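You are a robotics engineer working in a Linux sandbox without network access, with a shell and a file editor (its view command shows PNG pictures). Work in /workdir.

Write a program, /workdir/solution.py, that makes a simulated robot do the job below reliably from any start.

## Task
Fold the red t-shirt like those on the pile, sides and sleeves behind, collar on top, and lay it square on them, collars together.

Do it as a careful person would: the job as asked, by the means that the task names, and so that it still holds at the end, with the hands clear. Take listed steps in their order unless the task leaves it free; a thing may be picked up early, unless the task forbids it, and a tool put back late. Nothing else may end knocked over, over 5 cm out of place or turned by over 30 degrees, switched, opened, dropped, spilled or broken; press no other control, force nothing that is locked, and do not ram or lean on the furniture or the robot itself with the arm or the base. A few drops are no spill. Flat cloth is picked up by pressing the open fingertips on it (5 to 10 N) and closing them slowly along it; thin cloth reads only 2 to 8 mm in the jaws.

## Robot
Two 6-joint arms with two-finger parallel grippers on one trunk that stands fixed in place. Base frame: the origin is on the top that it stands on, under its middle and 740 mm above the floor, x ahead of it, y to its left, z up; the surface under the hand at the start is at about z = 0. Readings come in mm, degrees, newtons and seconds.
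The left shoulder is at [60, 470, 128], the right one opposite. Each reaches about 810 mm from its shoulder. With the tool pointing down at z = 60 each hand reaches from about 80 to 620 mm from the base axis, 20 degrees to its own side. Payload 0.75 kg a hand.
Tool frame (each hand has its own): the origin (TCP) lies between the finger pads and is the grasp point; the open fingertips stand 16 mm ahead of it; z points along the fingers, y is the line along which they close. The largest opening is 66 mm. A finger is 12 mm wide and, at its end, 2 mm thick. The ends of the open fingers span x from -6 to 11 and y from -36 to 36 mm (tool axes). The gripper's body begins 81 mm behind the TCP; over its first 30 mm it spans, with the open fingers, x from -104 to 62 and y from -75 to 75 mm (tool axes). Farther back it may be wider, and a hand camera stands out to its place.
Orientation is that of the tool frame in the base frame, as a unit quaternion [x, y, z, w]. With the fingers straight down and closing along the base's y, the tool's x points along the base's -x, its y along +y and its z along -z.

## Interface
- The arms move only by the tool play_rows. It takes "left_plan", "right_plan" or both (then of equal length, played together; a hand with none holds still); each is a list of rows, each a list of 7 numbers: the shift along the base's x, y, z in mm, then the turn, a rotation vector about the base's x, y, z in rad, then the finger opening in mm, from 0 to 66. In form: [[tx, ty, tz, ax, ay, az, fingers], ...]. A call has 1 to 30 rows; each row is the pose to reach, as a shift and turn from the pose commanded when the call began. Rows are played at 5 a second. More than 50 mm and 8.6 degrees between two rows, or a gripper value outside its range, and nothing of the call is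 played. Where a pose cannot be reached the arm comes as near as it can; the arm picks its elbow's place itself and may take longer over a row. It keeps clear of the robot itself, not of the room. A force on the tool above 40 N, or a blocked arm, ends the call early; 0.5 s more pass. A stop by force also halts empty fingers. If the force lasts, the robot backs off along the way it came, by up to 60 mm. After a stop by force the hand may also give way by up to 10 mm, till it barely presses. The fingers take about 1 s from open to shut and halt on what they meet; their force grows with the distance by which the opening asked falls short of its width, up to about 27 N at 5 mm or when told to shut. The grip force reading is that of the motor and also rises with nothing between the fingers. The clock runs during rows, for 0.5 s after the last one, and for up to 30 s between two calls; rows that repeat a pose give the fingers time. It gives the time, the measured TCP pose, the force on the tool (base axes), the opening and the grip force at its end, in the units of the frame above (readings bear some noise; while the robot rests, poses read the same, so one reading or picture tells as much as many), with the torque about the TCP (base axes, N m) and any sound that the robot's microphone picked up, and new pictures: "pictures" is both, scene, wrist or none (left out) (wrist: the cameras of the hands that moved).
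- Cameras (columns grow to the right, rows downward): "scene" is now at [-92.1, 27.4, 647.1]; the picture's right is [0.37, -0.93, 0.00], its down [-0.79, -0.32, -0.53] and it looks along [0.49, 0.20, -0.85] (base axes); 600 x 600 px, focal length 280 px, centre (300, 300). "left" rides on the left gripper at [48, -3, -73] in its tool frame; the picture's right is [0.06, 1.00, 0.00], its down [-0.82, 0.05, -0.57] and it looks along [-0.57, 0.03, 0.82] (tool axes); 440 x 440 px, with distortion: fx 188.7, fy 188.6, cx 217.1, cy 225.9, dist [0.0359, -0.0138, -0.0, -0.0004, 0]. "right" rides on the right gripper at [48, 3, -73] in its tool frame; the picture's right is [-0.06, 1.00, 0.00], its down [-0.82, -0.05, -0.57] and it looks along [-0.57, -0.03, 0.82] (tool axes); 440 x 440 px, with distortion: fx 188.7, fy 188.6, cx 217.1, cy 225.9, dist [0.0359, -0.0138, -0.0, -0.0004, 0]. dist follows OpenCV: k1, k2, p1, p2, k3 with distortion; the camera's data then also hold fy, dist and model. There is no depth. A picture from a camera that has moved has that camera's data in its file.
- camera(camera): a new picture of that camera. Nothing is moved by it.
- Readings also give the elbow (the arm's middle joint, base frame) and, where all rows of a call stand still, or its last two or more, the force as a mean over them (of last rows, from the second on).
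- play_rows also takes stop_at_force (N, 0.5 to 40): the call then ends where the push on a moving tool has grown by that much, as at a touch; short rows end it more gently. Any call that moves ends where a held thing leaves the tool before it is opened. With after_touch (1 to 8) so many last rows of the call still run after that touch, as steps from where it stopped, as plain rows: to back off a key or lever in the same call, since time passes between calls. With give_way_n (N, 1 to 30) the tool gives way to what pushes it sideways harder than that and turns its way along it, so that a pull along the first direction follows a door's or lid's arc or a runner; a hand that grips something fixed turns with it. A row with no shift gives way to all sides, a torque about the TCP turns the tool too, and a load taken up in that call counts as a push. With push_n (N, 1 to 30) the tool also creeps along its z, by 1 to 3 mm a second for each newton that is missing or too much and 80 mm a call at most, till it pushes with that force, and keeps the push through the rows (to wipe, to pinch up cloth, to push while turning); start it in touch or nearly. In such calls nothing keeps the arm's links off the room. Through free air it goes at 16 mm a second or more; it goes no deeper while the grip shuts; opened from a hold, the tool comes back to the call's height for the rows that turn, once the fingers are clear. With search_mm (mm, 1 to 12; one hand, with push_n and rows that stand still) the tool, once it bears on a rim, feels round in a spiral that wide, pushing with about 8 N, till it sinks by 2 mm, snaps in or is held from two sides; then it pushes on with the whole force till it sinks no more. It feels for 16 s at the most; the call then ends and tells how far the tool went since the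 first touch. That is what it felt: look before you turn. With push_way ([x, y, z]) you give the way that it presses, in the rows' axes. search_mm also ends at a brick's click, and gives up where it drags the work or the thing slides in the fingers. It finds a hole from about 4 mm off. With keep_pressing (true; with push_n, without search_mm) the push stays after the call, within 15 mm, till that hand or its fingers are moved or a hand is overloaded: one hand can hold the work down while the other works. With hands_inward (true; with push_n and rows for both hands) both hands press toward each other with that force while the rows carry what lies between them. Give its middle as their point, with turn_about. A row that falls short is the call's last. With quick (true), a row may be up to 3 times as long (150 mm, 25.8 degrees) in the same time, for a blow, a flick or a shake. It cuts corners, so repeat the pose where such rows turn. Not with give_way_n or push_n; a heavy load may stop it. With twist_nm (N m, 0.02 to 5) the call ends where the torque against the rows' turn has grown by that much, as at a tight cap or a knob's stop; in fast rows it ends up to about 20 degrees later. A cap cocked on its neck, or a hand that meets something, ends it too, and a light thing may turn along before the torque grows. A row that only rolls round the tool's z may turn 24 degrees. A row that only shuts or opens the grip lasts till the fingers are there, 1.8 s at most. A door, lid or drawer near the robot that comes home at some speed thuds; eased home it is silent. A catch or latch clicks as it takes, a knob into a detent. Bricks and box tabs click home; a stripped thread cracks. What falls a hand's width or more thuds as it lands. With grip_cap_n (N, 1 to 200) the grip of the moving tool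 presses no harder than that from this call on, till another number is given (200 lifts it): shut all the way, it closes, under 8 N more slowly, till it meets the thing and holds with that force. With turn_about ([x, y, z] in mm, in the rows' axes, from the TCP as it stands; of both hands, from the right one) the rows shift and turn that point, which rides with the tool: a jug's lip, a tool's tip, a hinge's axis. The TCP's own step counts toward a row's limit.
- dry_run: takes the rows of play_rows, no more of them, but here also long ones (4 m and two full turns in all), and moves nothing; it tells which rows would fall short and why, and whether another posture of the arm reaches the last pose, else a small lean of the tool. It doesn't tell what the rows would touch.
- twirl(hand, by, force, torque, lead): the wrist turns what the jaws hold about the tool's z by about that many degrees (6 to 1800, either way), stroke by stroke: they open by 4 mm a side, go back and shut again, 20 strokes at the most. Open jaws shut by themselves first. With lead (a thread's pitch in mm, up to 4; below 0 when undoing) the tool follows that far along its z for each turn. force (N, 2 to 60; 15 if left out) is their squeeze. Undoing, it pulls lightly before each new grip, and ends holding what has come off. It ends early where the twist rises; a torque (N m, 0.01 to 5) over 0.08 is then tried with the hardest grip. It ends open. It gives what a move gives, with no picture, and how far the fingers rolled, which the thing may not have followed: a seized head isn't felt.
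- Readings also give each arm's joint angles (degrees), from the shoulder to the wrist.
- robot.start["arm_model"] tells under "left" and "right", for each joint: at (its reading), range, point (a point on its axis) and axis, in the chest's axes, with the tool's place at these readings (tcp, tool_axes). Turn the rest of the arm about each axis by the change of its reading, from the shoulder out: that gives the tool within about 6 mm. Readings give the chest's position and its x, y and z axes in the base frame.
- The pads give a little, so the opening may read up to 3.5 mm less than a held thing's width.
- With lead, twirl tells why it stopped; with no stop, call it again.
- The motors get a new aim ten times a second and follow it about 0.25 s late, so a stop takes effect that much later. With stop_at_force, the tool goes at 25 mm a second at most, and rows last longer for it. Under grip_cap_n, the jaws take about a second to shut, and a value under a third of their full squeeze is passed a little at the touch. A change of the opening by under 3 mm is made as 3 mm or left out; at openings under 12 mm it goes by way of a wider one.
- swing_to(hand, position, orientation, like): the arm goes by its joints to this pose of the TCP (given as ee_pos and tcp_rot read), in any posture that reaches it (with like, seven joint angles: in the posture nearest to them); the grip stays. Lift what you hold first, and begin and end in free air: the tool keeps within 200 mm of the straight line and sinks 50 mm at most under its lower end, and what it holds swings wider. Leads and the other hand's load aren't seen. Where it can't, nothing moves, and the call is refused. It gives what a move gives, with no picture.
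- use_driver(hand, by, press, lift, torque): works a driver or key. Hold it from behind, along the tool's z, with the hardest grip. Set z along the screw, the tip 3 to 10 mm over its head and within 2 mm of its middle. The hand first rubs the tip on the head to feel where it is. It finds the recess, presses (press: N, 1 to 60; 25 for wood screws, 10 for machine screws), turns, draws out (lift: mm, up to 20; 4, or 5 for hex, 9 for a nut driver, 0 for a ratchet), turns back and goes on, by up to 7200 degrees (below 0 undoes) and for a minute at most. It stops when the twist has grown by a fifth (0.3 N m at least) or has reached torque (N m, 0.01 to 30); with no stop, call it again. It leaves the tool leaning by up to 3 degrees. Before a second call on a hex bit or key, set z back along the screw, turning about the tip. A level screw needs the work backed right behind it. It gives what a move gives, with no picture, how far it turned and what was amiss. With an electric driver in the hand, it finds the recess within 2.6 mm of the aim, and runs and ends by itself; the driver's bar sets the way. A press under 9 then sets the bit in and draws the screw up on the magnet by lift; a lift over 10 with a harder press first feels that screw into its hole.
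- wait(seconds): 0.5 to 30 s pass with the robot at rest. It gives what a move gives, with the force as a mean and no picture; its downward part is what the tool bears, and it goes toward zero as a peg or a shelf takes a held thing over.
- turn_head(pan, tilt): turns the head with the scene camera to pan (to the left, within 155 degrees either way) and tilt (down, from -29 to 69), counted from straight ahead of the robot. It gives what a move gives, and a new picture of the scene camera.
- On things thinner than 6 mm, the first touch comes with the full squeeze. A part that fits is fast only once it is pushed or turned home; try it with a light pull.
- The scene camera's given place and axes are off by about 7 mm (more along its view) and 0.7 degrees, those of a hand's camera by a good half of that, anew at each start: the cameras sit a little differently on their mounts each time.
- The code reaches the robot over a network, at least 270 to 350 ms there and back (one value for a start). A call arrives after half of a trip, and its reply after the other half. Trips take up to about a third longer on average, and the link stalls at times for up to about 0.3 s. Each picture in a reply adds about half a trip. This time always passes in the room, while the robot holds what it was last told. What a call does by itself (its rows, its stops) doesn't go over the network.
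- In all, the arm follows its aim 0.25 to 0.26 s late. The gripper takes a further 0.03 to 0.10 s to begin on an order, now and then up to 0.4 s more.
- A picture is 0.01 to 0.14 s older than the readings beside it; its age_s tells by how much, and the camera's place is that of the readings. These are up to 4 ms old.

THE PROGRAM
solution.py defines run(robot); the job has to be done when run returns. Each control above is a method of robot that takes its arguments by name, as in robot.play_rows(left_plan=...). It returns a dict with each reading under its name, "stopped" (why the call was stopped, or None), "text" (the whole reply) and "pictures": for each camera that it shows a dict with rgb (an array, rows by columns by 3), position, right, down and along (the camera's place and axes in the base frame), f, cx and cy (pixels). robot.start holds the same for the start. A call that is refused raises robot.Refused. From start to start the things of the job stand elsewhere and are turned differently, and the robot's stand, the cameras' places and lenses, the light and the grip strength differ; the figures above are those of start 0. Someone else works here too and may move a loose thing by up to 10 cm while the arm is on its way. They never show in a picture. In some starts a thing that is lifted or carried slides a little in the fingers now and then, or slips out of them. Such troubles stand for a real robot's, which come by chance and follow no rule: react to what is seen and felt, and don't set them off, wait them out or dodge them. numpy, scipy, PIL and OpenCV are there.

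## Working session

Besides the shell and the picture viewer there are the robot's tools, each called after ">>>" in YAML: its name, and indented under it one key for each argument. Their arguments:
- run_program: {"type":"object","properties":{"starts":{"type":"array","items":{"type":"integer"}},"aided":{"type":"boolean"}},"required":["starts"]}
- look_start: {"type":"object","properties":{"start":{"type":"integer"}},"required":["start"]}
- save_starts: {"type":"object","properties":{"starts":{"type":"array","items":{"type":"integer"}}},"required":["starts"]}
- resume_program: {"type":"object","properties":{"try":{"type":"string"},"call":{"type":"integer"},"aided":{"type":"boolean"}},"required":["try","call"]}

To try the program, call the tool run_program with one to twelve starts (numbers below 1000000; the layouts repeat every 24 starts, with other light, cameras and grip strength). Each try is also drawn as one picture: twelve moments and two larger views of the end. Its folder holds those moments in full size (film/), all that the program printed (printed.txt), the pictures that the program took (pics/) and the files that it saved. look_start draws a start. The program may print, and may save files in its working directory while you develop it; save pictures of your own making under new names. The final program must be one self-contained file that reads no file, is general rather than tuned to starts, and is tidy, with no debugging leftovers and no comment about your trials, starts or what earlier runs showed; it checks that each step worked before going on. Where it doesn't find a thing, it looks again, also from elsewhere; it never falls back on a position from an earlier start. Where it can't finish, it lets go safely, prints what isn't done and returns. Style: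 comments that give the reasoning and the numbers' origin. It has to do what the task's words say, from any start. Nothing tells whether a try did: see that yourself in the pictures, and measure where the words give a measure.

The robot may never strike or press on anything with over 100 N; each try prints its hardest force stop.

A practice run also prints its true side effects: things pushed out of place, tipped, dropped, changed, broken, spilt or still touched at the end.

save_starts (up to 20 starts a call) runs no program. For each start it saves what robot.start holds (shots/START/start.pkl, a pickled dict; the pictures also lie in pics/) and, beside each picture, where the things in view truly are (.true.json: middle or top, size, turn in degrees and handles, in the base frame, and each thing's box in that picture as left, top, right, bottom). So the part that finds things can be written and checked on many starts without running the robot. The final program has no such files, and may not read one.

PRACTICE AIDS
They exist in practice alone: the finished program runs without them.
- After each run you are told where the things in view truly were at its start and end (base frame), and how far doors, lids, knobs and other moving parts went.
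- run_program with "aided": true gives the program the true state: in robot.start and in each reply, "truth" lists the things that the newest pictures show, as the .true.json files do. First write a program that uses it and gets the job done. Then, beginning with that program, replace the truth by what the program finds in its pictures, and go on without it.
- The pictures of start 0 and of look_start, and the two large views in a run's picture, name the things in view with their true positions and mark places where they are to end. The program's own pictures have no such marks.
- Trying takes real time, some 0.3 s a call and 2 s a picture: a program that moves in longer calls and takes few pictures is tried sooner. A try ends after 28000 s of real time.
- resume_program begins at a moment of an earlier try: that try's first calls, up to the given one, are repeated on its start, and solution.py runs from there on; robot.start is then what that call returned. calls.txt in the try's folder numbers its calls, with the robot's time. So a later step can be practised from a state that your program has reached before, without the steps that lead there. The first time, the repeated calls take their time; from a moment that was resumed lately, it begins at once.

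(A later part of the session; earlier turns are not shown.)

```bash
cd /workdir && cat src/c_vision.py src/d_shapes.py
```

```text
# ---------------------------------------------------------------- pictures

# Pictures are laid flat on a grid over the table: ahead is up, left is left.
CELL = 2.0
GRID_X, GRID_Y = np.meshgrid(np.arange(720, -220, -CELL), np.arange(780, -480, -CELL), indexing='ij')
GRID = np.stack([GRID_X, GRID_Y], -1)


def to_cell(p):
    """[x, y] to [column, row]."""
    return (GRID[0, 0] - np.asarray(p, float)[..., :2])[..., ::-1] / CELL


def from_cell(c):
    return GRID[0, 0] - CELL * np.asarray(c, float)[..., ::-1]


def sample(grid, p):
    cell = to_cell(p)
    return ndimage.map_coordinates(grid, [cell[..., 1], cell[..., 0]], order=1, mode='nearest', output=np.float32)


def disc(size):
    return cv2.getStructuringElement(cv2.MORPH_ELLIPSE, (int(size) | 1,) * 2)


def morph(mask, operation, mm):
    return cv2.morphologyEx(mask.astype(np.uint8), operation, disc(mm / CELL)) > 0


def depth_inside(mask):
    """Signed distance to the mask's edge, positive inside."""
    measure = lambda m: cv2.distanceTransform(m.astype(np.uint8), cv2.DIST_L2, 5)
    return CELL * np.where(mask, measure(mask) - 0.5, 0.5 - measure(~mask))


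def paint(polygon):
    mask = np.zeros(GRID_X.shape, np.uint8)
    cv2.fillPoly(mask, [np.round(16 * to_cell(polygon)).astype(np.int32)], 1, shift=4)
    return mask > 0


def blobs(mask, least_area=0):
    """The mask's connected parts, largest first."""
    _, labels, stats, _ = cv2.connectedComponentsWithStats(mask.astype(np.uint8))
    order = 1 + np.argsort(-stats[1:, cv2.CC_STAT_AREA])
    return [labels == k for k in order if stats[k, cv2.CC_STAT_AREA] * CELL ** 2 >= least_area]


def project(camera, points):
    """Pixels of points, and how far before the lens these lie."""
    ray = points - np.asarray(camera['position'], float)
    depth = ray @ np.asarray(camera['along'], float)
    xy = np.stack([ray @ np.asarray(camera[k], float) for k in ('right', 'down')], -1)
    xy /= np.maximum(depth, 1e-3)[..., None]
    if camera.get('dist') is not None:
        r2 = np.minimum((xy ** 2).sum(-1), 2.5)
        xy *= (1 + camera['dist'][0] * r2 + camera['dist'][1] * r2 ** 2)[..., None]
    return camera['f'] * xy + [camera['cx'], camera['cy']], depth


class View:
    """A picture as if all in it lay at one height, sorted by colour."""

    def __init__(self, camera, height=3.0, table=None):
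        self.camera, self.table = camera, table
        pixel, depth = project(camera, np.dstack([GRID, np.full(GRID_X.shape, height)]))
        rows, columns = camera['rgb'].shape[:2]
        self.seen = (depth > 20) & (pixel > 1).all(-1) & (pixel < [columns - 2, rows - 2]).all(-1)
        pixel = np.clip(pixel, -9, 9999).astype(np.float32)
        rgb = cv2.GaussianBlur(camera['rgb'], (0, 0), 0.6)
        rgb = cv2.remap(rgb, pixel[..., 0], pixel[..., 1], cv2.INTER_LINEAR).astype(np.float32) + 3
        on_table = self.seen & (table.mask if table else (np.abs(GRID_X - 220) < 250) & (np.abs(GRID_Y) < 400))
        self.rgb = rgb / self.white(rgb[on_table])
        red, green, blue = np.moveaxis(self.rgb, -1, 0)
        self.bright = self.rgb.max(-1)
        self.vivid = 1 - self.rgb.min(-1) / self.bright
        # The shirt's red is 0.6 short of green and blue; half of that marks its edge.
        warm = self.seen & (blue < 0.69 * red) & (self.bright > 0.12)
        self.red = warm & (green < 0.69 * red)
        self.yellow = warm & ~self.red & (blue < 0.72 * green) & (green < 1.05 * red) & (self.bright > 0.4)
        self.cloth = self.find_cloth(table.mask) if table else None
        # The black arms may hide cloth; the thin shadow round the cloth does not.
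        dark = morph((self.bright < 0.42) & (self.vivid < 0.45) & ~warm, cv2.MORPH_OPEN, 14)
        self.known = self.seen & ~morph(dark, cv2.MORPH_DILATE, 10)

    @staticmethod
    def white(colours):
        """The bare table's colour, which takes out the light's and the camera's cast."""
        pale = colours[colours.min(-1) > 0.62 * colours.max(-1)]
        if len(pale) < 200:
            return np.full(3, 200, np.float32)
        level = pale.mean(-1)
        return np.median(pale[level >= 0.75 * np.percentile(level, 90)], axis=0)

    def find_cloth(self, table):
        both = morph((self.red | self.yellow) & table, cv2.MORPH_CLOSE, 6)
        cloth = np.zeros_like(both)
        for blob in blobs(both, 150):
            if (blob & self.red).sum() > 0.3 * blob.sum():   # the print is yellow, but so is the soap
                cloth |= blob
        for hole in blobs(ndimage.binary_fill_holes(cloth) & ~cloth):
            if hole.sum() * CELL ** 2 < 1500:
                cloth |= hole
        return cloth


class Table:
    """The table's near and far edges, which run along y; the wall stands at the far one."""

    def __init__(self, view):
        columns = (GRID_Y[0] > -200) & (GRID_Y[0] < 420)
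        xs = GRID_X[:, 0]
        pale = np.where(view.seen & (view.vivid < 0.25), view.bright, 0)[:, columns]
        level = np.percentile(pale, 75, axis=1)
        far = np.median(np.where(view.seen, view.rgb[..., 2], 0)[:, columns], axis=1)
        step = np.roll(far, -3) - np.roll(far, 3)
        self.far = float(xs[np.argmax(np.where((xs > 420) & (xs < 708), step, -1))])
        bare = xs[(xs < 0) & (level < 0.45)]
        self.near = float(bare.max() if len(bare) else xs.min())
        self.mask = (GRID_X > self.near + 8) & (GRID_X < self.far + 25)


def outline(mask):
    """The edge of the mask's largest part, as points 2 mm apart, anticlockwise."""
    contours = cv2.findContours(mask.astype(np.uint8), cv2.RETR_EXTERNAL, cv2.CHAIN_APPROX_NONE)[0]
    if not contours:
        return np.zeros((0, 2))
    points = from_cell(max(contours, key=cv2.contourArea)[:, 0])
    points = ndimage.gaussian_filter1d(points, 1.0, axis=0, mode='wrap')
    if cv2.contourArea(points.astype(np.float32), oriented=True) < 0:
        points = points[::-1]
    return resample(np.vstack([points, points[:1]]), 2)


def resample(line, step):
    line = np.asarray(line, float)
    run = np.r_[0, np.cumsum(np.linalg.norm(np.diff(line, axis=0), axis=1))]
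    marks = np.arange(0, run[-1], step)
    return np.stack([np.interp(marks, run, line[:, k]) for k in (0, 1)], -1)


class Corner:
    def __init__(self, point, inward, bend=90, sides=(0, 0)):
        self.point, self.inward, self.bend, self.sides = point, inward, bend, sides


def corners(view, span=20, least_bend=40):
    """Where the cloth's edge bends outward, with the lengths of straight edge to each side."""
    edge = outline(view.cloth)
    k = span // 2
    if len(edge) < 6 * k:
        return []
    back, ahead = edge - np.roll(edge, k, 0), np.roll(edge, -k, 0) - edge
    bend = np.degrees(np.arctan2(back[:, 0] * ahead[:, 1] - back[:, 1] * ahead[:, 0], (back * ahead).sum(1)))
    clear = ndimage.minimum_filter1d(sample(view.known, edge) > 0.5, k + 1, mode='wrap')
    peaks = (bend == ndimage.maximum_filter1d(bend, 2 * k + 1, mode='wrap')) & (bend > least_bend) & clear

    def straight(i, sense):
        side = edge[(i + sense * np.arange(2, 100)) % len(edge)]
        for n in range(6, len(side)):
            along = unit(side[n] - side[0])
            if np.abs((side[:n] - side[0]) @ [-along[1], along[0]]).max() > 4 + 0.06 * n:
                break
        return 2 * n

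    return [Corner(edge[i], unit(unit(ahead[i]) - unit(back[i])), bend[i], (straight(i, -1), straight(i, 1)))
            for i in np.flatnonzero(peaks)]


# ---------------------------------------------------------------- shapes

# The flat shirt, measured in pictures: [down from the neck's corners, across from the middle].
NECK, SHOULDER_SEAM, SLEEVE_TIP, CUFF_END, ARMPIT, HEM_CORNER = (
    np.array(p, float) for p in ([0, 53], [44, 137], [111, 247], [196, 195], [185, 163], [437, 155]))
PRINT = np.array([114., 0])   # the yellow sun on the chest
LENGTH = HEM_CORNER[0]
MIRROR = np.array([1, -1])
COLLAR = [[12, 0], [9, 30], NECK, [11, 64]]


def both_sides(half):
    """A symmetric outline, anticlockwise, from its half that starts at the neck's middle."""
    half = np.array(half, float)
    return np.vstack([half[::-1], half[1:] * MIRROR])


SHIRT = both_sides([*COLLAR, SHOULDER_SEAM, SLEEVE_TIP, CUFF_END, ARMPIT, HEM_CORNER, [LENGTH + 3, 0]])
SHIRT_TOP = np.array([(SLEEVE_TIP + 2 * CUFF_END) / 3, SLEEVE_TIP, SHOULDER_SEAM, *COLLAR[::-1], *MIRROR * np.array(COLLAR[1:])])
# The side folds run from 90 mm at the shoulders, the pile's half width, to 78 mm at the hem:
# so the hem hides under the top half, and its flaps are wide enough not to spring open.
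SHOULDER_CREASE, HEM_CREASE = 90, 78
# The lower body, seen from the middle of the hem.
SHIRT_HEM = both_sides([[0, 0], [3, 155], [130, 159]])
# Collar, open side and hem of a shirt whose other side is folded in.
OPEN_SIDE = np.array([[LENGTH + 2, -45], [LENGTH + 3, 0], HEM_CORNER, ARMPIT, CUFF_END, SLEEVE_TIP, SHOULDER_SEAM,
                      *COLLAR[::-1], [9, -30], [2, -46]], float)
ONE_SIDE_IN = np.vstack([OPEN_SIDE, [[24, -SHOULDER_CREASE], [LENGTH, -HEM_CREASE], OPEN_SIDE[0]]])
STRIP = both_sides([*COLLAR, [20, 86], [28, SHOULDER_CREASE], [LENGTH - 2, HEM_CREASE], [LENGTH, 0]])
FOLDED_LENGTH, FOLDED_WIDTH = 217, 178
FOLDED = both_sides([*COLLAR, [18, 84], [28, 89], [205, 86], [214, 74], [FOLDED_LENGTH, 0]])


class Frame:
    """Where a shape lies: the middle between the neck's corners, and the way to the hem."""

    def __init__(self, origin, angle):
        self.origin, self.angle = np.array(origin, float), wrap(angle)
        self.axes = np.array([way(angle), way(angle + 90)])

    def place(self, p):
        return self.origin + np.asarray(p, float) @ self.axes

    def local(self, p):
        return (np.asarray(p, float)[..., :2] - self.origin) @ self.axes.T


class Matcher:
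    """Fits an outline to the edge of a mask; hidden stretches count as half right."""
    FAR = 12.0

    def __init__(self, mask, known, shape):
        self.depth, self.known, self.mask = depth_inside(mask), known.astype(np.float32), mask
        self.points = resample(shape, 8)
        along = np.gradient(self.points, axis=0)
        self.inward = along[:, ::-1] * [-1, 1] / np.linalg.norm(along, axis=1)[:, None]

    def errors(self, frame):
        points, inner = frame.place(self.points), frame.place(self.points + 10 * self.inward)
        error = np.maximum(np.abs(sample(self.depth, points)), 6 - sample(self.depth, inner))
        return np.minimum(error, self.FAR), sample(self.known, points) > 0.5

    def cost(self, frame):
        error, seen = self.errors(frame)
        return float(np.where(seen, error, self.FAR / 2).mean())

    def polish(self, frame):
        middle = self.points.mean(0)
        pivot = frame.place(middle)

        def moved(x):
            turned = Frame(pivot + x[:2], frame.angle + x[2] / 2.5)
            return Frame(turned.place(-middle), turned.angle)
        best = optimize.minimize(lambda x: self.cost(moved(x)), np.zeros(3), method='Nelder-Mead',
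                                 options=dict(initial_simplex=np.vstack([np.zeros(3), 9 * np.eye(3)]) - 2,
                                              xatol=0.3, fatol=0.01, maxfev=150))
        return moved(best.x)

    def search(self):
        """Tries the shape's origin at each place of the edge and polishes the likeliest."""
        edge = outline(self.mask)
        if len(edge) < 100:
            return None
        across = np.roll(edge, 30, 0) - np.roll(edge, -30, 0)
        sunk = self.points[np.argmin(np.abs(self.points[:, 1]) + self.points[:, 0]), 0]
        guesses = [Frame(edge[i] - sunk * way(azimuth(across[i]) - 90), azimuth(across[i]) - 90 + turn)
                   for i in range(0, len(edge), 4) for turn in (-9, 0, 9)]
        return min((self.polish(f) for f in sorted(guesses, key=self.cost)[:8]), key=self.cost)


def extent(mask, frame, axis, marks):
    """From where to where the mask reaches along one of the frame's axes, at marks on the other."""
    run = np.arange(-300, 520, 1.0)
    points = np.stack(np.broadcast_arrays(run, np.array(marks, float)[:, None])[::1 - 2 * axis], -1)
    inside = sample(mask, frame.place(points)) > 0.5
    return np.array([run[row][[0, -1]] if row.any() else [np.nan] * 2 for row in inside])


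PILE_HEIGHT = 40   # two folded shirts


def find_pile(camera, table, max_error):
    """The frame of the pile's top shirt, or None."""
    view = View(camera, PILE_HEIGHT, table)
    red, green, blue = np.moveaxis(view.rgb, -1, 0)
    mask = table.mask & view.seen & (blue > 1.5 * red) & (blue > 1.12 * green) & (view.bright > 0.2)
    fits = []
    for blob in blobs(morph(mask, cv2.MORPH_CLOSE, 8), 15000):
        hidden = ~view.known | morph(view.cloth, cv2.MORPH_DILATE, 10)
        matcher = Matcher(blob, ~hidden | morph(blob, cv2.MORPH_ERODE, 10), FOLDED)
        frame = matcher.search()
        if frame:
            fits.append((matcher.cost(frame), frame))
    error, frame = min(fits, key=lambda fit: fit[0], default=(Matcher.FAR, None))
    return frame if error < max_error else None


def register(scene, close, spot, guess, width=45, reach=44):
    """By how much the cloth round spot lies shifted in a hand's view, or None."""
    signed = lambda view: np.where(view.cloth, 1, np.where(view.known, -1, 0)).astype(np.float32)
    half, slack = int(2.2 * width / CELL), int(reach / CELL)
    cut = lambda grid, p, n: cv2.getRectSubPix(grid, (2 * n + 1,) * 2, tuple(float(v) for v in to_cell(p)))
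    bell = np.exp(-(np.arange(-half, half + 1) * CELL / width) ** 2 / 2)
    weight = np.outer(bell, bell).astype(np.float32)
    patch, field = cut(signed(scene), spot, half) * weight, cut(signed(close), spot + guess, half + slack)
    overlap = cv2.matchTemplate(np.abs(field), np.abs(patch), cv2.TM_CCORR)
    agree = cv2.matchTemplate(field, patch, cv2.TM_CCORR) / np.maximum(overlap, 0.15 * weight.sum())
    steps = np.arange(-slack, slack + 1) * CELL
    # Along a straight edge nothing tells; there the guess holds.
    score = agree - 0.05 * (steps[:, None] ** 2 + steps[None] ** 2) / 30 ** 2
    row, column = np.unravel_index(np.argmax(score), score.shape)
    if agree[row, column] < 0.7:
        return None
    return guess - np.array([steps[row], steps[column]])
```

```bash
cd /workdir && cat src/e_skills.py
```

```text
# ---------------------------------------------------------------- seeing and taking hold

HEAD = dict(pan=15, tilt=55)   # shows the table from the left arm's foot to the pile
OTHER_HEAD_POSES = (15, 55), (-20, 62), (50, 58), (10, 69)
PARKED = {LEFT: (250, 590, 210), RIGHT: (230, -430, 210)}   # out of the head camera's way
TRAVEL_HEIGHT = 125   # over the heap, the pile and the bowl
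HOVER = 40            # near enough to aim, far enough to see round the fingers
HANDS_APART = 22
PRESS = 6             # N
USUAL_BEARING = {LEFT: -45, RIGHT: 65}   # from the arms' feet to the middle of the table


class Grip:
    """A place to pinch. The jaws close along `closing`, give or take `slack` degrees.
    `line` is the way in the cloth that will run from the right hand to the left, along
    `heading`. The cloth lies `thick` on a `floor`. `width` is how much of its edge is used
    to find the place again. A new try goes farther `inward`."""

    def __init__(self, spot, closing, line, inward, slack=20, gap=40, floor=0, thick=6, width=45, heading=90,
                 both_plies=False):
        self.spot, self.closing, self.slack, self.gap = np.array(spot, float), closing, slack, gap
        self.inward, self.floor, self.thick, self.width, self.both_plies = way(inward), floor, thick, width, both_plies
        self.turn = wrap(heading - line)
        self.line = heading - self.turn

    @classmethod
    def on(cls, corner, hand, floor=0):
        inward = azimuth(corner.inward)
        inset = 45 if floor else 18   # on the pile, no fingertip may go down beside the shirt
        return cls(corner.point + inset * corner.inward, inward, inward + 90 + 90 * SIDE[hand], inward,
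                   slack=48, gap=48, floor=floor, thick=16 if floor else 6, width=35)


class Worker:
    """Looks, pinches and lets go. Places are as the head camera sees them."""

    def __init__(self, robot):
        self.robot, self.arms = robot, Arms(robot)
        self.table = self.pile = None
        self.sightings, self.failed_starts = [], 0
        self.twist = {}   # each hand's yaw less the heading of the line between the holds

    def picture(self, name='scene'):
        pictures = self.arms.reply.get('pictures') or {}
        return pictures.get(name) or self.robot.camera(camera=name)['pictures'][name]

    def look(self, height=3.0):
        return View(self.picture(), height, self.table)

    def look_for(self, what, find):
        """What `find` makes of a picture; the head turns elsewhere till it makes something."""
        found = find(self.picture())
        if not found:
            for pan, tilt in OTHER_HEAD_POSES:
                found = found or find(self.robot.turn_head(pan=pan, tilt=tilt)['pictures']['scene'])
            self.arms.reply = self.robot.turn_head(**HEAD)
        if not found:
            raise Setback(what + ' is nowhere to be seen')
        return found

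    def survey(self):
        self.arms.reply = self.robot.turn_head(**HEAD)
        self.table = Table(View(self.picture()))
        self.arms.wall = self.table.far
        self.stand_back()
        self.pile = self.look_for('the pile', lambda camera: find_pile(camera, self.table, 5))
        log('table', self.table.near, self.table.far, 'pile', self.pile.origin.round(), round(self.pile.angle))

    def from_pile(self, spot):
        return -cv2.pointPolygonTest(self.pile.place(FOLDED).astype(np.float32), tuple(map(float, spot[:2])), True)

    def shift(self, hand, spot):
        """Arm and head camera disagree by up to 25 mm. This is what the hands' cameras have
        shown of that so far, carried over to spot: a share common to both arms, a share of
        each arm, and one that changes over the table."""
        def alike(hand_a, a, hand_b, b):
            return 80 + (hand_a == hand_b) * (50 + 70 * math.exp(-(dist(a, b) / 260) ** 2 / 2))
        if not self.sightings:
            return np.zeros(2)
        among = [[alike(*a[:2], *b[:2]) for b in self.sightings] for a in self.sightings]
        weights = np.linalg.solve(among + 12 * np.eye(len(among)), [alike(hand, spot, *s[:2]) for s in self.sightings])
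        return weights @ [s[2] for s in self.sightings]

    def aim(self, hand, spot, z):
        return at(np.asarray(spot)[:2] + self.shift(hand, spot), z)

    def place_of(self, hand):
        tip = self.arms.pose(hand).tip
        return at(tip[:2] - self.shift(hand, tip), tip[2])

    def span(self):
        return float(np.linalg.norm(self.place_of(LEFT) - self.place_of(RIGHT)))

    def pinch_poses(self, hand, grip):
        """The poses for a grip, each with its drawback, best first. Both fingertips must
        meet the cloth together, so the hand leans about the line of closing and barely along it."""
        if grip.floor == 0 and self.from_pile(grip.spot) < 35:
            return []
        tip = self.aim(hand, grip.spot, grip.floor)
        heading = bearing(hand, tip)
        swings = np.array([[about, along] for about in range(-56, 57, 7) for along in (-12, -6, 0, 6, 12)])
        found = []
        for turn in np.linspace(-grip.slack, grip.slack, 3 + 2 * int(grip.slack / 12)):
            for side in (90, -90):
                yaw = heading + wrap(grip.closing + turn + side - heading)
                rolls = abs(yaw - heading), abs(yaw + grip.turn - USUAL_BEARING[hand])
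                if max(rolls) > MAX_ROLL:
                    continue
                leans = swings @ [way(yaw), way(yaw + 90)]
                spares, rooms = Pose(hand, tip, yaw).margins(leans, self.arms.wall)
                for (about, along), lean, spare, room in zip(swings, leans, spares, rooms):
                    if spare > 0 and room > LEAST_ROOM:
                        drawback = (0.6 * abs(turn) + abs(about) + 0.5 * along ** 2 + 2 * max(0, 30 - room)
                                    + 0.05 * rolls[0] + 0.15 * rolls[1] + 0.5 * max(0, rolls[1] - 115))
                        found.append((drawback, Pose(hand, tip, yaw, lean, grip.gap)))
        return sorted(found, key=lambda pair: pair[0])

    def choose_poses(self, grips):
        """The best poses for the grips in which the hands keep clear of each other."""
        options = [self.pinch_poses(h, grips[h])[:260] if h in grips else [(0, self.arms.pose(h))] for h in HANDS]
        if not all(options):
            return None
        left, right = (np.array([pose.balls() for _, pose in found]) for found in options)
        gaps = norms(left[:, None, :, None] - right[None, :, None]) - HAND_BALLS[:, 3] - HAND_BALLS[:, 3:]
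        drawbacks = np.add.outer(*([drawback for drawback, _ in found] for found in options))
        drawbacks[gaps.min((2, 3)) < HANDS_APART] = np.inf
        best = np.unravel_index(np.argmin(drawbacks), drawbacks.shape)
        return {h: found[k][1] for h, found, k in zip(HANDS, options, best) if h in grips} if drawbacks[best] < np.inf else None

    def travel(self, poses, pictures=None):
        """Up, round the arms' feet and down to the poses."""
        high = max([TRAVEL_HEIGHT] + [p.tip[2] for p in poses.values()])
        up = {h: to(by=[0, 0, max(0, TRAVEL_HEIGHT - self.arms.pose(h).tip[2])]) for h in poses}
        goal = lambda p, z: to(at(p.tip, z), p.yaw, p.lean, p.gap)
        return self.arms.move(Leg(up), Leg({h: goal(p, high) for h, p in poses.items()}, 600, swing=True),
                              Leg({h: goal(p, p.tip[2]) for h, p in poses.items()}, 400), pictures=pictures)

    def stand_back(self):
        """Parks the empty hands, and sees whether the pile is still where it was."""
        for _ in range(2):
            if self.travel({h: Pose(h, PARKED[h], bearing(h, PARKED[h]), gap=48) for h in HANDS}, 'scene'):
                break
        self.pile = find_pile(self.picture(), self.table, 2.5) or self.pile

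    def pinch(self, view, grips, tries=3):
        """Pinches the cloth of the view with each hand that has a grip, one after the other."""
        poses = self.choose_poses(grips)
        if not poses:
            log('no poses', {h: (g.spot.round().tolist(), round(g.closing), round(g.turn), round(self.from_pile(g.spot)), sorted({round(p.yaw) for _, p in self.pinch_poses(h, g)})) for h, g in grips.items()})
            raise Setback('the hands cannot reach the cloth')
        hover = {h: p.moved([0, 0, HOVER + grips[h].thick - 6]) for h, p in poses.items()}
        if not self.travel(hover, 'wrist'):
            raise Setback('the way to the cloth was not free')
        for hand, grip in grips.items():
            for again in range(tries):
                if again:
                    self.let_go(hand)
                    grip.spot += 5 * grip.inward
                self.press_and_shut(view, grip, poses[hand], PRESS + 1.5 * again)
                if self.arms.holds(hand) and (not grip.both_plies or self.arms.holds_both_plies(hand)):
                    break
            if not self.arms.holds(hand):
                raise Setback('the fingers shut on nothing')
            self.twist[hand] = poses[hand].yaw - grip.line

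    def press_and_shut(self, view, grip, pose, force):
        hand = pose.hand
        close = View(self.picture(hand), grip.floor + grip.thick / 2, self.table)
        shift = register(view, close, grip.spot, self.shift(hand, grip.spot), grip.width)
        log('pinch', hand, grip.spot.round(), 'closing', round(grip.closing), 'yaw', round(pose.yaw), pose.lean.round(), 'guess', self.shift(hand, grip.spot).round(), 'shift', None if shift is None else shift.round())
        snap_pinch(view, close, grip, pose, shift)
        if shift is None:
            raise Setback('the cloth is not where it was seen')
        self.sightings.append((hand, grip.spot.copy(), shift))
        above = lambda z: Leg({hand: to(at(grip.spot + shift, grip.floor + grip.thick / 2 + z), pose.yaw, pose.lean, grip.gap)})
        # The last millimetres are left to the creep of push_n, so that the tips land softly.
        self.arms.move(above(26), above(17), above(11), Leg(rows=6), Leg({hand: to(gap=0)}), Leg(),
                       push_n=force, push_way=[0, 0, -1])
        state(self, 'pinched', hand)
        if V('firm', 0) and self.arms.holds(hand) and self.arms.reply[hand + '_finger_force'] < 14: self.arms.move(Leg({hand: to(by=[0, 0, 3], gap=0)}, rows=2), grip_cap_n=V('firm', 0)); state(self, 'pinched firm', hand)

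    def let_go(self, *hands):
        """A leaning hand opens without its lower finger sinking, and draws back along
        the fingers, so that it does not scoop the cloth up again."""
        gap = 36
        turns = {h: self.arms.pose(h).rotation() for h in hands}
        self.arms.move(Leg({h: to(by=[0, 0, gap / 2 * abs(turn.apply([0, 1, 0])[2])], gap=gap) for h, turn in turns.items()}),
                       Leg({h: to(by=turn.apply([0, 0, -55])) for h, turn in turns.items()}, 160))

    def put_down(self):
        """After a setback: lowers what still hangs to the free middle of the table, and lets go."""
        carriers = [h for h in HANDS if self.arms.holds(h) and self.place_of(h)[2] > 110]
        self.let_go(*(h for h in HANDS if h not in carriers[:1]))
        for hand in carriers[:1]:
            other = OTHER[hand]
            self.travel({other: Pose(other, PARKED[other], bearing(other, PARKED[other]), gap=48)})
            self.arms.move(Leg({hand: to([300, 110, 470])}, 250), Leg({hand: to([330, 220, 70])}, 250))
            self.let_go(hand)
        self.stand_back()

    def check_hold(self, *hands):
        if not all(self.arms.holds(h) for h in hands):
            raise Setback('the cloth slipped out')

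    def carry(self, *legs, pictures=None):
        """A move with the cloth in both hands."""
        if not self.arms.move(*legs, pictures=pictures):
            raise Setback('the hands were held up')
        self.check_hold(LEFT, RIGHT)

    def both(self, middle, heading, span, z, tilt=0):
        """Goals for the hands as the ends of a line that runs from the right one to the left.
        The fingers tilt toward the line's right (ahead, if it runs along y); the wrists splay
        apart, and then the tilt gives, as far as it takes to keep the hands off each other."""
        for share, splay in itertools.product((1, 0.6, 0.2), range(0, 41, 5)):
            goals = {}
            for hand, height in zip(HANDS, np.broadcast_to(z, 2)):
                outward = SIDE[hand] * way(heading)
                goals[hand] = to(self.aim(hand, np.asarray(middle)[:2] + span / 2 * outward, height),
                                 heading + self.twist[hand], share * tilt * way(heading - 90) - splay * outward)
            left, right = (self.arms.goal_pose(self.arms.pose(h), goals[h]) for h in HANDS)
            if left.gap_to(right) > HANDS_APART:
                break
        return goals

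    def line(self):
        """The middle and the heading of the line between the hands."""
        left, right = (self.place_of(h)[:2] for h in HANDS)
        return (left + right) / 2, 90 + wrap(azimuth(left - right) - 90)
```

```bash
cd /workdir && cat src/f_spread.py
```

```text
# ---------------------------------------------------------------- spreading the shirt

def best_corners(view):
    """The likeliest true corners of the shirt. A cuff shows as a straight 100 mm between two
    corners; its upper one is the sharper and has the longer edge beside it."""
    found = corners(view)
    ranked = []
    for before, corner, after in zip(found[-1:] + found[:-1], found, found[1:] + found[:1]):
        score = min(corner.bend, 90) + 0.3 * min(*corner.sides, 60)
        for mate, side in ((before, 0), (after, 1)):
            span = dist(corner.point, mate.point)
            if 84 < span < 112 and corner.sides[side] > 0.85 * span and min(corner.bend, mate.bend) > 50:
                score += 60 + 0.2 * min(corner.sides[1 - side], 50)
        ranked.append((score, corner))
    return [corner for _, corner in sorted(ranked, key=lambda pair: -pair[0])]


def find_top(view, sides):
    """The best fit of the collar and one shoulder with its sleeve: its error, side and frame."""
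    fits = []
    for side in sides:
        matcher = Matcher(view.cloth, view.known, (SHIRT_TOP * [1, side])[::side])
        frame = matcher.search()
        if frame:
            fits.append((matcher.cost(frame), side, frame))
    error, side, frame = min(fits, key=lambda fit: fit[0], default=(Matcher.FAR, 0, None))
    if frame: log('top', frame.origin.round(), round(frame.angle), side, round(error, 1)); snap('top', view, frame.place(SHIRT_TOP * [1, side]))
    return error, side, frame


def find_hem(view):
    """The frame of the hem if it lies open on the near side, else None."""
    matcher = Matcher(view.cloth, view.known, SHIRT_HEM)
    frame = matcher.search()
    if frame: log('hem', frame.origin.round(), round(frame.angle), round(matcher.cost(frame), 1)); snap('hem', view, frame.place(SHIRT_HEM))
    return frame if frame and abs(frame.angle) < 25 and matcher.cost(frame) < 3.4 else None


def shows_print(view, frame):
    """Whether half of the sun on the chest (3000 mm^2 and more) shows where it belongs."""
    return (view.yellow & (norms(GRID - frame.place(PRINT)) < 60)).sum() * CELL ** 2 > 1500


def sleeve_tip(frame, side):
    return Corner(frame.place(SLEEVE_TIP * [1, side]), np.array([0.23, -0.97 * side]) @ frame.axes)


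def beside_left_foot(x):
    """How far left the left hand can work at this x: 195 mm from its arm's foot."""
    return SHOULDER[LEFT][1] - math.sqrt(max(0, 195 ** 2 - (x - SHOULDER[LEFT][0]) ** 2))


# The first side is held at the ends of its crease, a little outside it, as the fold rolls in.
HEM_HOLD, SHOULDER_HOLD = np.array([LENGTH - 18, -HEM_CREASE - 3]), np.array([50, -SHOULDER_CREASE - 7])


class Spreader(Worker):
    def take_first(self, view, hand, found, tries=2, floor=0):
        """Pinches the first of these corners that the hand can reach."""
        grips = (Grip.on(corner, hand, floor) for corner in found)
        grip = next((grip for grip in grips if self.choose_poses({hand: grip})), None)
        if grip is None:
            raise Setback('no corner of the shirt is within reach')
        self.pinch(view, {hand: grip}, tries)

    def take_any_corner(self):
        def with_corners(camera):
            view = View(camera, table=self.table)
            return view if corners(view) else None
        view, floor = self.look_for('the red shirt', with_corners), 0
        if self.from_pile(GRID[view.cloth].mean(0)) < 0:
            view, floor = View(view.camera, PILE_HEIGHT + 10, self.table), PILE_HEIGHT
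        found = best_corners(view)
        # After a pinch that failed, the next corner gets its turn.
        first = self.failed_starts % max(1, len(found))
        self.failed_starts += 1
        self.take_first(view, LEFT, found[first:] + found[:first], 1, floor)
        self.failed_starts = 0

    def trail(self):
        """Hangs the shirt from the left hand, so that it untangles, and trails it out over
        the table; the right hand takes the tip, where the farthest corner comes to lie."""
        pile = self.pile.place(FOLDED).max(0)
        x, y = max(310, min(self.table.far - 200, pile[0] + 60)), max(-20, pile[1] + 30)
        yaw = wrap(self.twist[LEFT] + 90, 180) - 55
        self.arms.move(Leg({LEFT: to(by=[0, 0, 130])}, 300),
                       Leg({LEFT: to([260, 220, 440], yaw + 30)}, 400, swing=True),
                       Leg({LEFT: to([x, y, 560], yaw)}, 300), Leg(rows=2),
                       Leg({LEFT: to([x, y + 25, 460])}, 200),
                       Leg({LEFT: to([(2 * x + 275) / 3, y + 170, 420], yaw + 20)}, 300),
                       Leg({LEFT: to([(x + 550) / 3, 380, 250])}, 300),
                       Leg({LEFT: to([275, 480, 130])}, 250), pictures='scene')
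        state(self, 'trailed', LEFT)
        self.check_hold(LEFT)
        self.twist[LEFT] = -90
        view, held = self.look(), self.place_of(LEFT)
        snap('trail', view)
        # The other sleeve tends to fall on the far side of the tip.
        tips = sorted(corners(view), key=lambda c: -dist(c.point, held) - 0.5 * c.point[0])
        self.take_first(view, RIGHT, [c for c in tips if dist(c.point, held) > 280])

    def hang(self, middle, span, heading=90, height=400):
        """Lifts the line between the hands and brings it there."""
        here, first = self.line()
        slack = min(span, self.span()) - 10
        self.carry(Leg(self.both(here, first, slack, [max(self.place_of(h)[2] + 40, 150) for h in HANDS]), 200),
                   Leg(self.both((2 * here + middle) / 3, (2 * first + heading) / 3, slack, 330), 280, taut=True),
                   Leg(self.both(middle, heading, span, height), 220, taut=True), Leg(rows=2))

    def lay_away(self, span):
        """Lays the hanging shirt down away from the robot, so that its lowest part lies near."""
        y = np.clip(self.pile.place(FOLDED)[:, 1].max() + 215, 135, 200)
        near = 190 + max(0, y - 160)
        far = min(near + 275, self.table.far - 65)
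        self.hang(np.array([near, y]), span)
        self.carry(Leg(self.both([near, y], 90, span, 345), 150), Leg(self.both([far - 25, y], 90, span, 120), 250),
                   Leg(self.both([far, y], 90, span, 80), 150), pictures='scene')
        state(self, 'away %.0f' % span, LEFT, RIGHT)

    def lay_toward(self, span):
        """Lays it down toward the robot. The right hand stays well above the pile."""
        far = min(self.table.far - 60, 530)
        near = np.clip(self.table.far - 390, 130, 210)
        y = beside_left_foot(near) - span / 2
        self.hang(np.array([far - 30, y]), span)
        self.carry(Leg(self.both([far, y], 90, span, 350), 150), Leg(self.both([near + 30, y], 90, span, [80, 115]), 250),
                   Leg(self.both([near, y], 90, span, [40, 85]), 150), pictures='scene')
        state(self, 'toward %.0f' % span, LEFT, RIGHT)

    def open_hem(self):
        """Lays the shirt out and takes its lowest corner, till it has hung by both sleeves."""
        span = self.span() + 35
        for _ in range(5):
            self.lay_away(min(span, 435))
            view = self.look()
            hem = find_hem(view)
            if hem:
                return view, hem
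            error, side, top = find_top(view, (1, -1))
            hand, found = RIGHT, sorted(corners(view), key=lambda c: c.point[0])[:2]
            if error < 2.9:
                found = [sleeve_tip(top, side)]
                hand = min(HANDS, key=lambda h: dist(self.place_of(h), found[0].point))
            self.let_go(hand)
            self.take_first(view, hand, found)
            span = 435 if error < 2.9 else self.span() + 45
        raise Setback('the shirt did not open')

    def open_top(self):
        """Held by a sleeve and the hem's other end, the shirt lays its free shoulder out flat."""
        for span in (425, 440, 410):
            self.lay_toward(span)
            view = self.look()
            error, _, top = find_top(view, [1])
            if error < 3 or error < 4.5 and shows_print(view, top):
                return view, top
        raise Setback('the collar did not come to lie open')

    def take_crease(self, view, hand, spot, axis, skew=0):
        """Moves the hand's hold to an end of the crease; axis runs from hem to collar."""
        self.let_go(hand)
        inward = axis + 180 * (hand == LEFT)
        self.pinch(view, {hand: Grip(spot, axis + 90 + skew, axis, inward, width=65, both_plies=True)})

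    def spread(self):
        """From any heap to a hold by both ends of one side's crease, pinched from the chest's side."""
        self.take_any_corner()
        for _ in range(3):
            self.trail()
            view, hem = self.open_hem()
            self.take_crease(view, RIGHT, hem.place([LENGTH - HEM_HOLD[0], HEM_HOLD[1]]), hem.angle)
            view, top = self.open_top()
            if shows_print(view, top):
                # The jaws follow the shoulder's slope, so that both tips are well on the cloth.
                return self.take_crease(view, LEFT, top.place(SHOULDER_HOLD * MIRROR), top.angle + 180, skew=-12)
            # With the other sleeve in the left hand it will come out the other way up.
            log('WRONG WAY UP')
            self.let_go(LEFT, RIGHT)
            self.stand_back()
            self.take_first(self.look(), LEFT, [sleeve_tip(top, 1)])
        raise Setback('the shirt did not turn over')
```

```bash
cd /workdir && cat src/g_fold.py
```

```text
# ---------------------------------------------------------------- folding

MARKS = np.array([70, 150, 230, 310, 390])   # where the width is measured, down from the neck
CREASES = np.interp(MARKS, [28, LENGTH], [SHOULDER_CREASE, HEM_CREASE])
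HEM_BITE = 30   # how much of the hem is taken in the jaws


class Folder(Spreader):
    def see(self, shape, guess, height, max_error, what):
        """Finds a shape at or near its expected frame; someone may have moved the shirt."""
        view = self.look(height)
        if not view.cloth.any():
            raise Setback('the shirt is out of sight')
        matcher = Matcher(view.cloth, view.known, shape)
        moved = GRID[blobs(view.cloth)[0]].mean(0) - GRID[paint(guess.place(shape))].mean(0)
        guesses = [guess] + [Frame(guess.origin + moved, guess.angle + turn) for turn in (-12, 0, 12)]
        frame = min((matcher.polish(matcher.polish(f)) for f in guesses), key=matcher.cost)
        log('see', what, frame.origin.round(), round(frame.angle), 'from', guess.origin.round(), round(guess.angle), round(matcher.cost(frame), 1), extent(view.cloth, frame, 1, MARKS).T.tolist(), extent(view.cloth, frame, 0, [-60, 0, 60]).T.tolist())
        snap(what.replace(' ', '_'), view, frame.place(shape), box=(600, -60, 540, -200))
        state(self, 'seen')
        if matcher.cost(frame) > max_error:
            raise Setback(what + ' did not come out right')
        return view, frame

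    def best_place(self, shape, hold, angles, wish, usable=lambda frame: True):
        """The frame in which a shape keeps clear of pile, pole, wall and the left arm's foot,
        with room for the left hand at its hold; wish gives the further cost of places."""
        from_pile = -depth_inside(paint(self.pile.place(FOLDED)))
        shape = resample(shape, 30)
        holds = square_grid(240, 8) + [200, 260]
        short = lambda need, have: np.maximum(0, need - have.reshape(len(holds), -1).min(1))
        best = []
        for angle in angles:
            turned = Frame([0, 0], angle)
            place = lambda p: holds[:, None] + turned.place(np.reshape(p, (-1, 2)) - hold)
            points = place(shape)
            cost = (4 * short(45, sample(from_pile, points)) + 3 * short(80, norms(points))
                    + 3 * short(130, norms(points - SHOULDER[LEFT][:2])) + 4 * short(200, norms(holds - SHOULDER[LEFT][:2]))
                    + 2 * short(55, self.table.far - points[..., 0]) + 0.15 * short(110, self.table.far - points[..., 0])
                    + 4 * short(30, points[..., 0] - self.table.near) + wish(place, angle))
            best.append((cost.min(), Frame(holds[np.argmin(cost)] - turned.place(hold), angle)))
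        frames = [frame for _, frame in sorted(best, key=lambda pair: pair[0])]
        return next(filter(usable, frames), frames[0])

    def lay_first_side(self):
        """Held by the ends of its crease, the first side hangs folded; drawn down toward the
        robot, the shirt comes to lie on its chest with that side on top."""
        span = dist(HEM_HOLD, SHOULDER_HOLD) + 18   # the soft arms need so much more to draw it taut
        frame = self.best_place(ONE_SIDE_IN, SHOULDER_HOLD, range(-112, -79, 4), lambda place, angle: (
            0.15 * norms(place([220, 0])[:, 0] - [280, 180]) + 0.3 * abs(angle + 92)))
        left, right = frame.place([SHOULDER_HOLD, HEM_HOLD])
        middle, heading = (left + right) / 2, azimuth(left - right)
        normal = way(heading - 90)
        depth = SLEEVE_TIP[1] - SHOULDER_HOLD[1] - 12
        # The sleeve lands too far and is drawn flat. At a near wall the line starts along it.
        sleeve = frame.place(SLEEVE_TIP) + 10 * normal
        first = heading if sleeve[0] < self.table.far - 110 else 90
        sleeve[0] = min(sleeve[0], self.table.far - 50)
        start = sleeve - ((HEM_HOLD[0] + SHOULDER_HOLD[0]) / 2 - SLEEVE_TIP[0]) * way(first)
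        self.hang(start - 20 * normal, span, first, depth + 65)
        state(self, 'hung %.0f' % self.span(), LEFT, RIGHT)
        leg = lambda middle, heading, z, tilt, speed: Leg(self.both(middle, heading, span, z, tilt), speed, taut=True)
        self.carry(leg(start, first, depth + 40, 0, 80), leg(start - 15 * normal, first, depth + 5, 0, 120),
                   leg(middle + 65 * normal, heading, 70, 30, 220))
        self.carry(leg(middle + 30 * normal, heading, 22, 30, 120), leg(middle + 15 * normal, heading, 12, 30, 60))
        state(self, 'laid %.0f' % self.span(), LEFT, RIGHT)
        self.let_go(LEFT, RIGHT)
        return frame

    def see_first_side(self, guess):
        view, frame = self.see(OPEN_SIDE, guess, 3, 4.8, 'the first side')
        if not np.abs(extent(view.cloth, frame, 1, MARKS)[:, 0] + CREASES).max() < 17:
            raise Setback('the first side is folded askew')
        return view, frame

    def fold_second_side(self, view, frame):
        """Turns the far side over by its sleeve and its hem."""
        holds = {RIGHT: [419, 139], LEFT: [118, 226]}
        self.pinch(view, {h: Grip(frame.place(p), frame.angle + 90, 90, frame.angle - 90, slack=50) for h, p in holds.items()})
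        outward = frame.axes[1]
        # This crease makes up for half of what the first one is off.
        creases = CREASES + 0.5 * (CREASES + extent(view.cloth, frame, 1, MARKS)[:, 0])
        # The pinches draw the shirt 13 mm their way, and the sleeve's bend rolls in further.
        creases = {LEFT: creases[:2].mean() + V('sleeve_more', 14), RIGHT: creases[-1] + V('hem_more', 4)}
        legs = []
        for part in (0.15, 0.35, 0.5, 0.65, 0.85, 1):
            goals = {}
            for hand, (down, out) in holds.items():
                pose = self.arms.pose(hand)
                gathered = 6 + 14 * abs(way(pose.yaw + 90) @ outward)
                arm = out - creases[hand] - gathered
                across = creases[hand] + arm * math.cos(math.pi * part) + gathered * (1 - part) ** 2
                z = 0.8 * arm * math.sin(math.pi * part) + (18 if hand == RIGHT else 28) * min(1, 2 * part)
                goals[hand] = to(self.aim(hand, frame.place([down, across]), z), lean=(1 - part) * pose.lean + part * 35 * outward)
            legs.append(Leg(goals, 160))
        self.carry(*legs[:-1])
        self.carry(legs[-1])
        state(self, 'flap', LEFT, RIGHT)
        self.let_go(LEFT, RIGHT)
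        return Frame(frame.origin + 13 * outward, frame.angle)

    def see_strip(self, guess):
        view, frame = self.see(STRIP, guess, 8, 5.5, 'the second side')
        too_wide = np.diff(extent(view.cloth, frame, 1, MARKS))[:, 0] - 2 * CREASES
        if not (too_wide.max() < 22 and too_wide[:3].min() > -16):
            raise Setback('the sides are not folded to the width of the pile')
        return view, frame

    def end_grips(self, frame, down, sides, gap, thick, heading):
        """Grips near both corners of the far end, with the inner fingertips at `down`."""
        return {hand: Grip(frame.place([down + gap / 2, side - SIDE[hand] * 21]), frame.angle, frame.angle + 90, frame.angle + 180,
                           slack=12, gap=gap, thick=thick, width=55, heading=heading)
                for hand, side in zip(HANDS, sides[::-1])}

    def hem_in_reach(self, frame, spare):
        return all(self.choose_poses(self.end_grips(Frame(frame.origin + off, frame.angle), LENGTH - HEM_BITE,
                                                    [-HEM_CREASE, HEM_CREASE], 40, 12, frame.angle + 90))
                   for off in ([spare, 0], [0, spare], [0, -spare]))

    def turn_strip(self, view, frame):
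        """Both hands reach both ends of the strip only if it points ahead. Two fingertips press
        on it and slide it round, the hem away from the robot, drawing it a little taut."""
        spots = {LEFT: np.array([95, 15]), RIGHT: np.array([350, -35])}
        reach = lambda place, points: norms(place(points) - SHOULDER[RIGHT][:2]).max(1)
        goal = self.best_place(STRIP, [44, 57], range(-36, 1, 4), lambda place, angle: (
            0.5 * np.maximum(600, reach(place, [[44, -57], [427, -57]])) + 0.3 * abs(angle)
            + 2 * np.maximum(0, place([[427, -57], [427, 57]])[..., 0].max(1) - self.table.far + 104)
            + 0.3 * np.maximum(0, 70 - place([0, 0])[:, 0, 0])), lambda frame: self.hem_in_reach(frame, 10))
        frames = [frame]
        for part in (1 / 3, 2 / 3):
            middle = (1 - part) * frame.place([220, 0]) + part * goal.place([220, 0])
            frames.append(self.best_place(STRIP, spots[LEFT], [frame.angle + part * (goal.angle - frame.angle)],
                                          lambda place, angle: 0.5 * norms(place([220, 0])[:, 0] - middle)))
        frames.append(goal)
        goals = lambda k, z: {h: to(self.aim(h, frames[k].place(spots[h] - [SIDE[h] * 2.5 * k, 0]), z[h]),
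                                    frames[k].angle + 90 * (h == RIGHT), gap=0) for h in HANDS}
        if not self.travel({h: self.arms.goal_pose(self.arms.pose(h), g) for h, g in goals(0, {LEFT: 50, RIGHT: 40}).items()}):
            raise Setback('the way to the cloth was not free')
        press = dict(push_n=5, push_way=[0, 0, -1])
        for hand in HANDS:
            self.arms.move(Leg({hand: goals(0, {LEFT: 28, RIGHT: 20})[hand]}, 50), Leg(rows=7), **press)
        z = {h: self.place_of(h)[2] for h in HANDS}
        self.arms.move(*(Leg(goals(k, z), 110, taut=True) for k in (1, 2, 3)), **press)
        state(self, 'slid', LEFT, RIGHT)
        self.arms.move(Leg({h: to(by=[0, 0, 60]) for h in HANDS}, 150))
        return goal

    def pinch_far_end(self, view, frame, bite, gap, thick, heading):
        """Gives the place in the cloth midway between the inner fingertips."""
        sides = extent(view.cloth, frame, 1, [extent(view.cloth, frame, 0, [0])[0, 1] - 45])[0]
        down = extent(view.cloth, frame, 0, sides + [21, -21])[:, 1].mean() - bite
        self.pinch(view, self.end_grips(frame, down, sides, gap, thick, heading))
        return down, sides.mean()

    def fold_in_half(self, view, frame):
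        """Lays the hem on the shoulders, which makes the shirt as long as those on the pile."""
        heading = frame.angle + 90
        down, across = self.pinch_far_end(view, frame, HEM_BITE, 40, 12, heading)
        span, last = self.span() + 4, V('hem_at', 16) + HEM_BITE

        def leg(part, z, tilt, speed=180):
            return Leg(self.both(frame.place([down + part * (last - down), across * (1 - part)]), heading, span, z, tilt), speed)
        self.carry(leg(0.04, 50, 0, 120), leg(0.2, 125, 4), leg(0.45, 165, 14), leg(0.7, 145, 24), leg(0.88, 90, 30))
        self.carry(leg(0.97, 48, 33, 120), leg(1, 26, 33, 60))
        state(self, 'halved', LEFT, RIGHT)
        self.let_go(LEFT, RIGHT)
        return Frame(frame.place([10, 0]), frame.angle)

    def see_package(self, guess):
        return self.see(FOLDED, guess, 15, 7, 'the half fold')

    def put_on_pile(self, view, frame):
        """Lifted by its fold and laid down toward the robot, the shirt turns over."""
        final = wrap(self.pile.angle + 180) + 90
        ends = extent(view.cloth, frame, 0, [-53, 53]).mean(0)
        middle = extent(view.cloth, frame, 1, [60, 110, 160]).mean()
        down, across = self.pinch_far_end(view, frame, V('bite', 30), V('fold_gap', 44), 24, final)
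        span, hang = self.span() + 4, down - ends[0]
        # The collar lands a little too far and is drawn flat, till the middles match.
        last = down - ends.mean() + FOLDED_LENGTH / 2 + V('further', 4)
        first = last - hang - V('drag', 6)
        here = lambda back, z: self.both(frame.place([down - back, across]), frame.angle + 90, span, z)
        over = lambda part, z, tilt=0: self.both(self.pile.place([first + part * (last - first), middle - across]), final,
                                                 span, PILE_HEIGHT + z, tilt)
        self.carry(Leg(here(15, 70), 120), Leg(here(90, hang + 20), 160), Leg(here(90, hang + 105), 160),
                   Leg(over(0, hang + 65), 150, taut=True, ease=True), Leg(over(0, hang + 35), 60), pictures='scene')
        state(self, 'lifted', LEFT, RIGHT)
        snap_raw('lifted', self.picture())
        tilt = V('final_lean', 35)
        self.carry(Leg(over(0, hang + 5), 60), Leg(over(0.3, 0.82 * hang, 0.3 * tilt), 110),
                   Leg(over(0.62, 0.56 * hang, 0.7 * tilt), 130), Leg(over(0.85, 0.34 * hang, tilt), 130))
        self.carry(Leg(over(0.96, 38, tilt), 100), Leg(over(1, V('final_z', 18), tilt), 60))
        state(self, 'placed %.0f %.0f' % (hang, last), LEFT, RIGHT)
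        log('leans', [self.arms.pose(h).lean.round() for h in HANDS])
        self.let_go(LEFT, RIGHT)

    def check_on_pile(self):
        """Measures the shirt against the pile as it was seen before, with the task's tolerances."""
        view = self.look(PILE_HEIGHT + 15)
        sides = extent(view.cloth, self.pile, 1, np.arange(45, 195, 8))
        ends = extent(view.cloth, self.pile, 0, np.arange(-64, 65, 8))
        log('final', sides[[0, 8, 17]].T.tolist(), ends[[1, 8, 15]].T.tolist())
        snap('final', view, self.pile.place(FOLDED), around=self.pile.place([108, 0]))
        snap_wrist(self)
        state(self, 'end')
        if np.isnan(sides).any() or np.isnan(ends).any():
            raise Setback('the shirt does not cover the pile')
        points = self.pile.local(outline(view.cloth))
        usual = np.array([[np.percentile(ends[:, 0], 15), np.median(ends[:, 1])], np.median(sides, axis=0)])
        utmost = np.array([points.min(0), points.max(0)]).T
        wanted = np.array([[0, FOLDED_LENGTH], [-FOLDED_WIDTH / 2, FOLDED_WIDTH / 2]])
        log('usual', (usual - wanted).round().tolist(), 'utmost', (utmost - usual).round().tolist())
        if np.abs(usual - wanted).max() > 22 or np.abs(np.diff(usual - wanted)).max() > 24:
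            raise Setback('the shirt does not lie square on the pile')
        if np.abs(utmost - usual).max() > 16:
            raise Setback('something sticks out of the folded shirt')
        if not shows_print(view, self.pile):
            raise Setback('the chest is not on top')

    def step(self, see, act, frame):
        """Looks whether the last step worked, and does the next; again if it spoilt nothing."""
        for tries_left in (2, 1, 0):
            view, frame = see(frame)
            try:
                frame = act(view, frame)
                self.stand_back()
                return frame
            except Setback as why:
                log('SETBACK in step', why)
                if not tries_left:
                    raise
                self.put_down()

    def fold(self):
        self.spread()
        frame = self.lay_first_side()
        self.stand_back()
        frame = self.step(self.see_first_side, self.fold_second_side, frame)
        for _ in range(2):
            frame = self.step(self.see_strip, self.turn_strip, frame)
            if self.hem_in_reach(self.see_strip(frame)[1], 0):
                break
        frame = self.step(self.see_strip, self.fold_in_half, frame)
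        self.step(self.see_package, self.put_on_pile, frame)
        self.check_on_pile()
```

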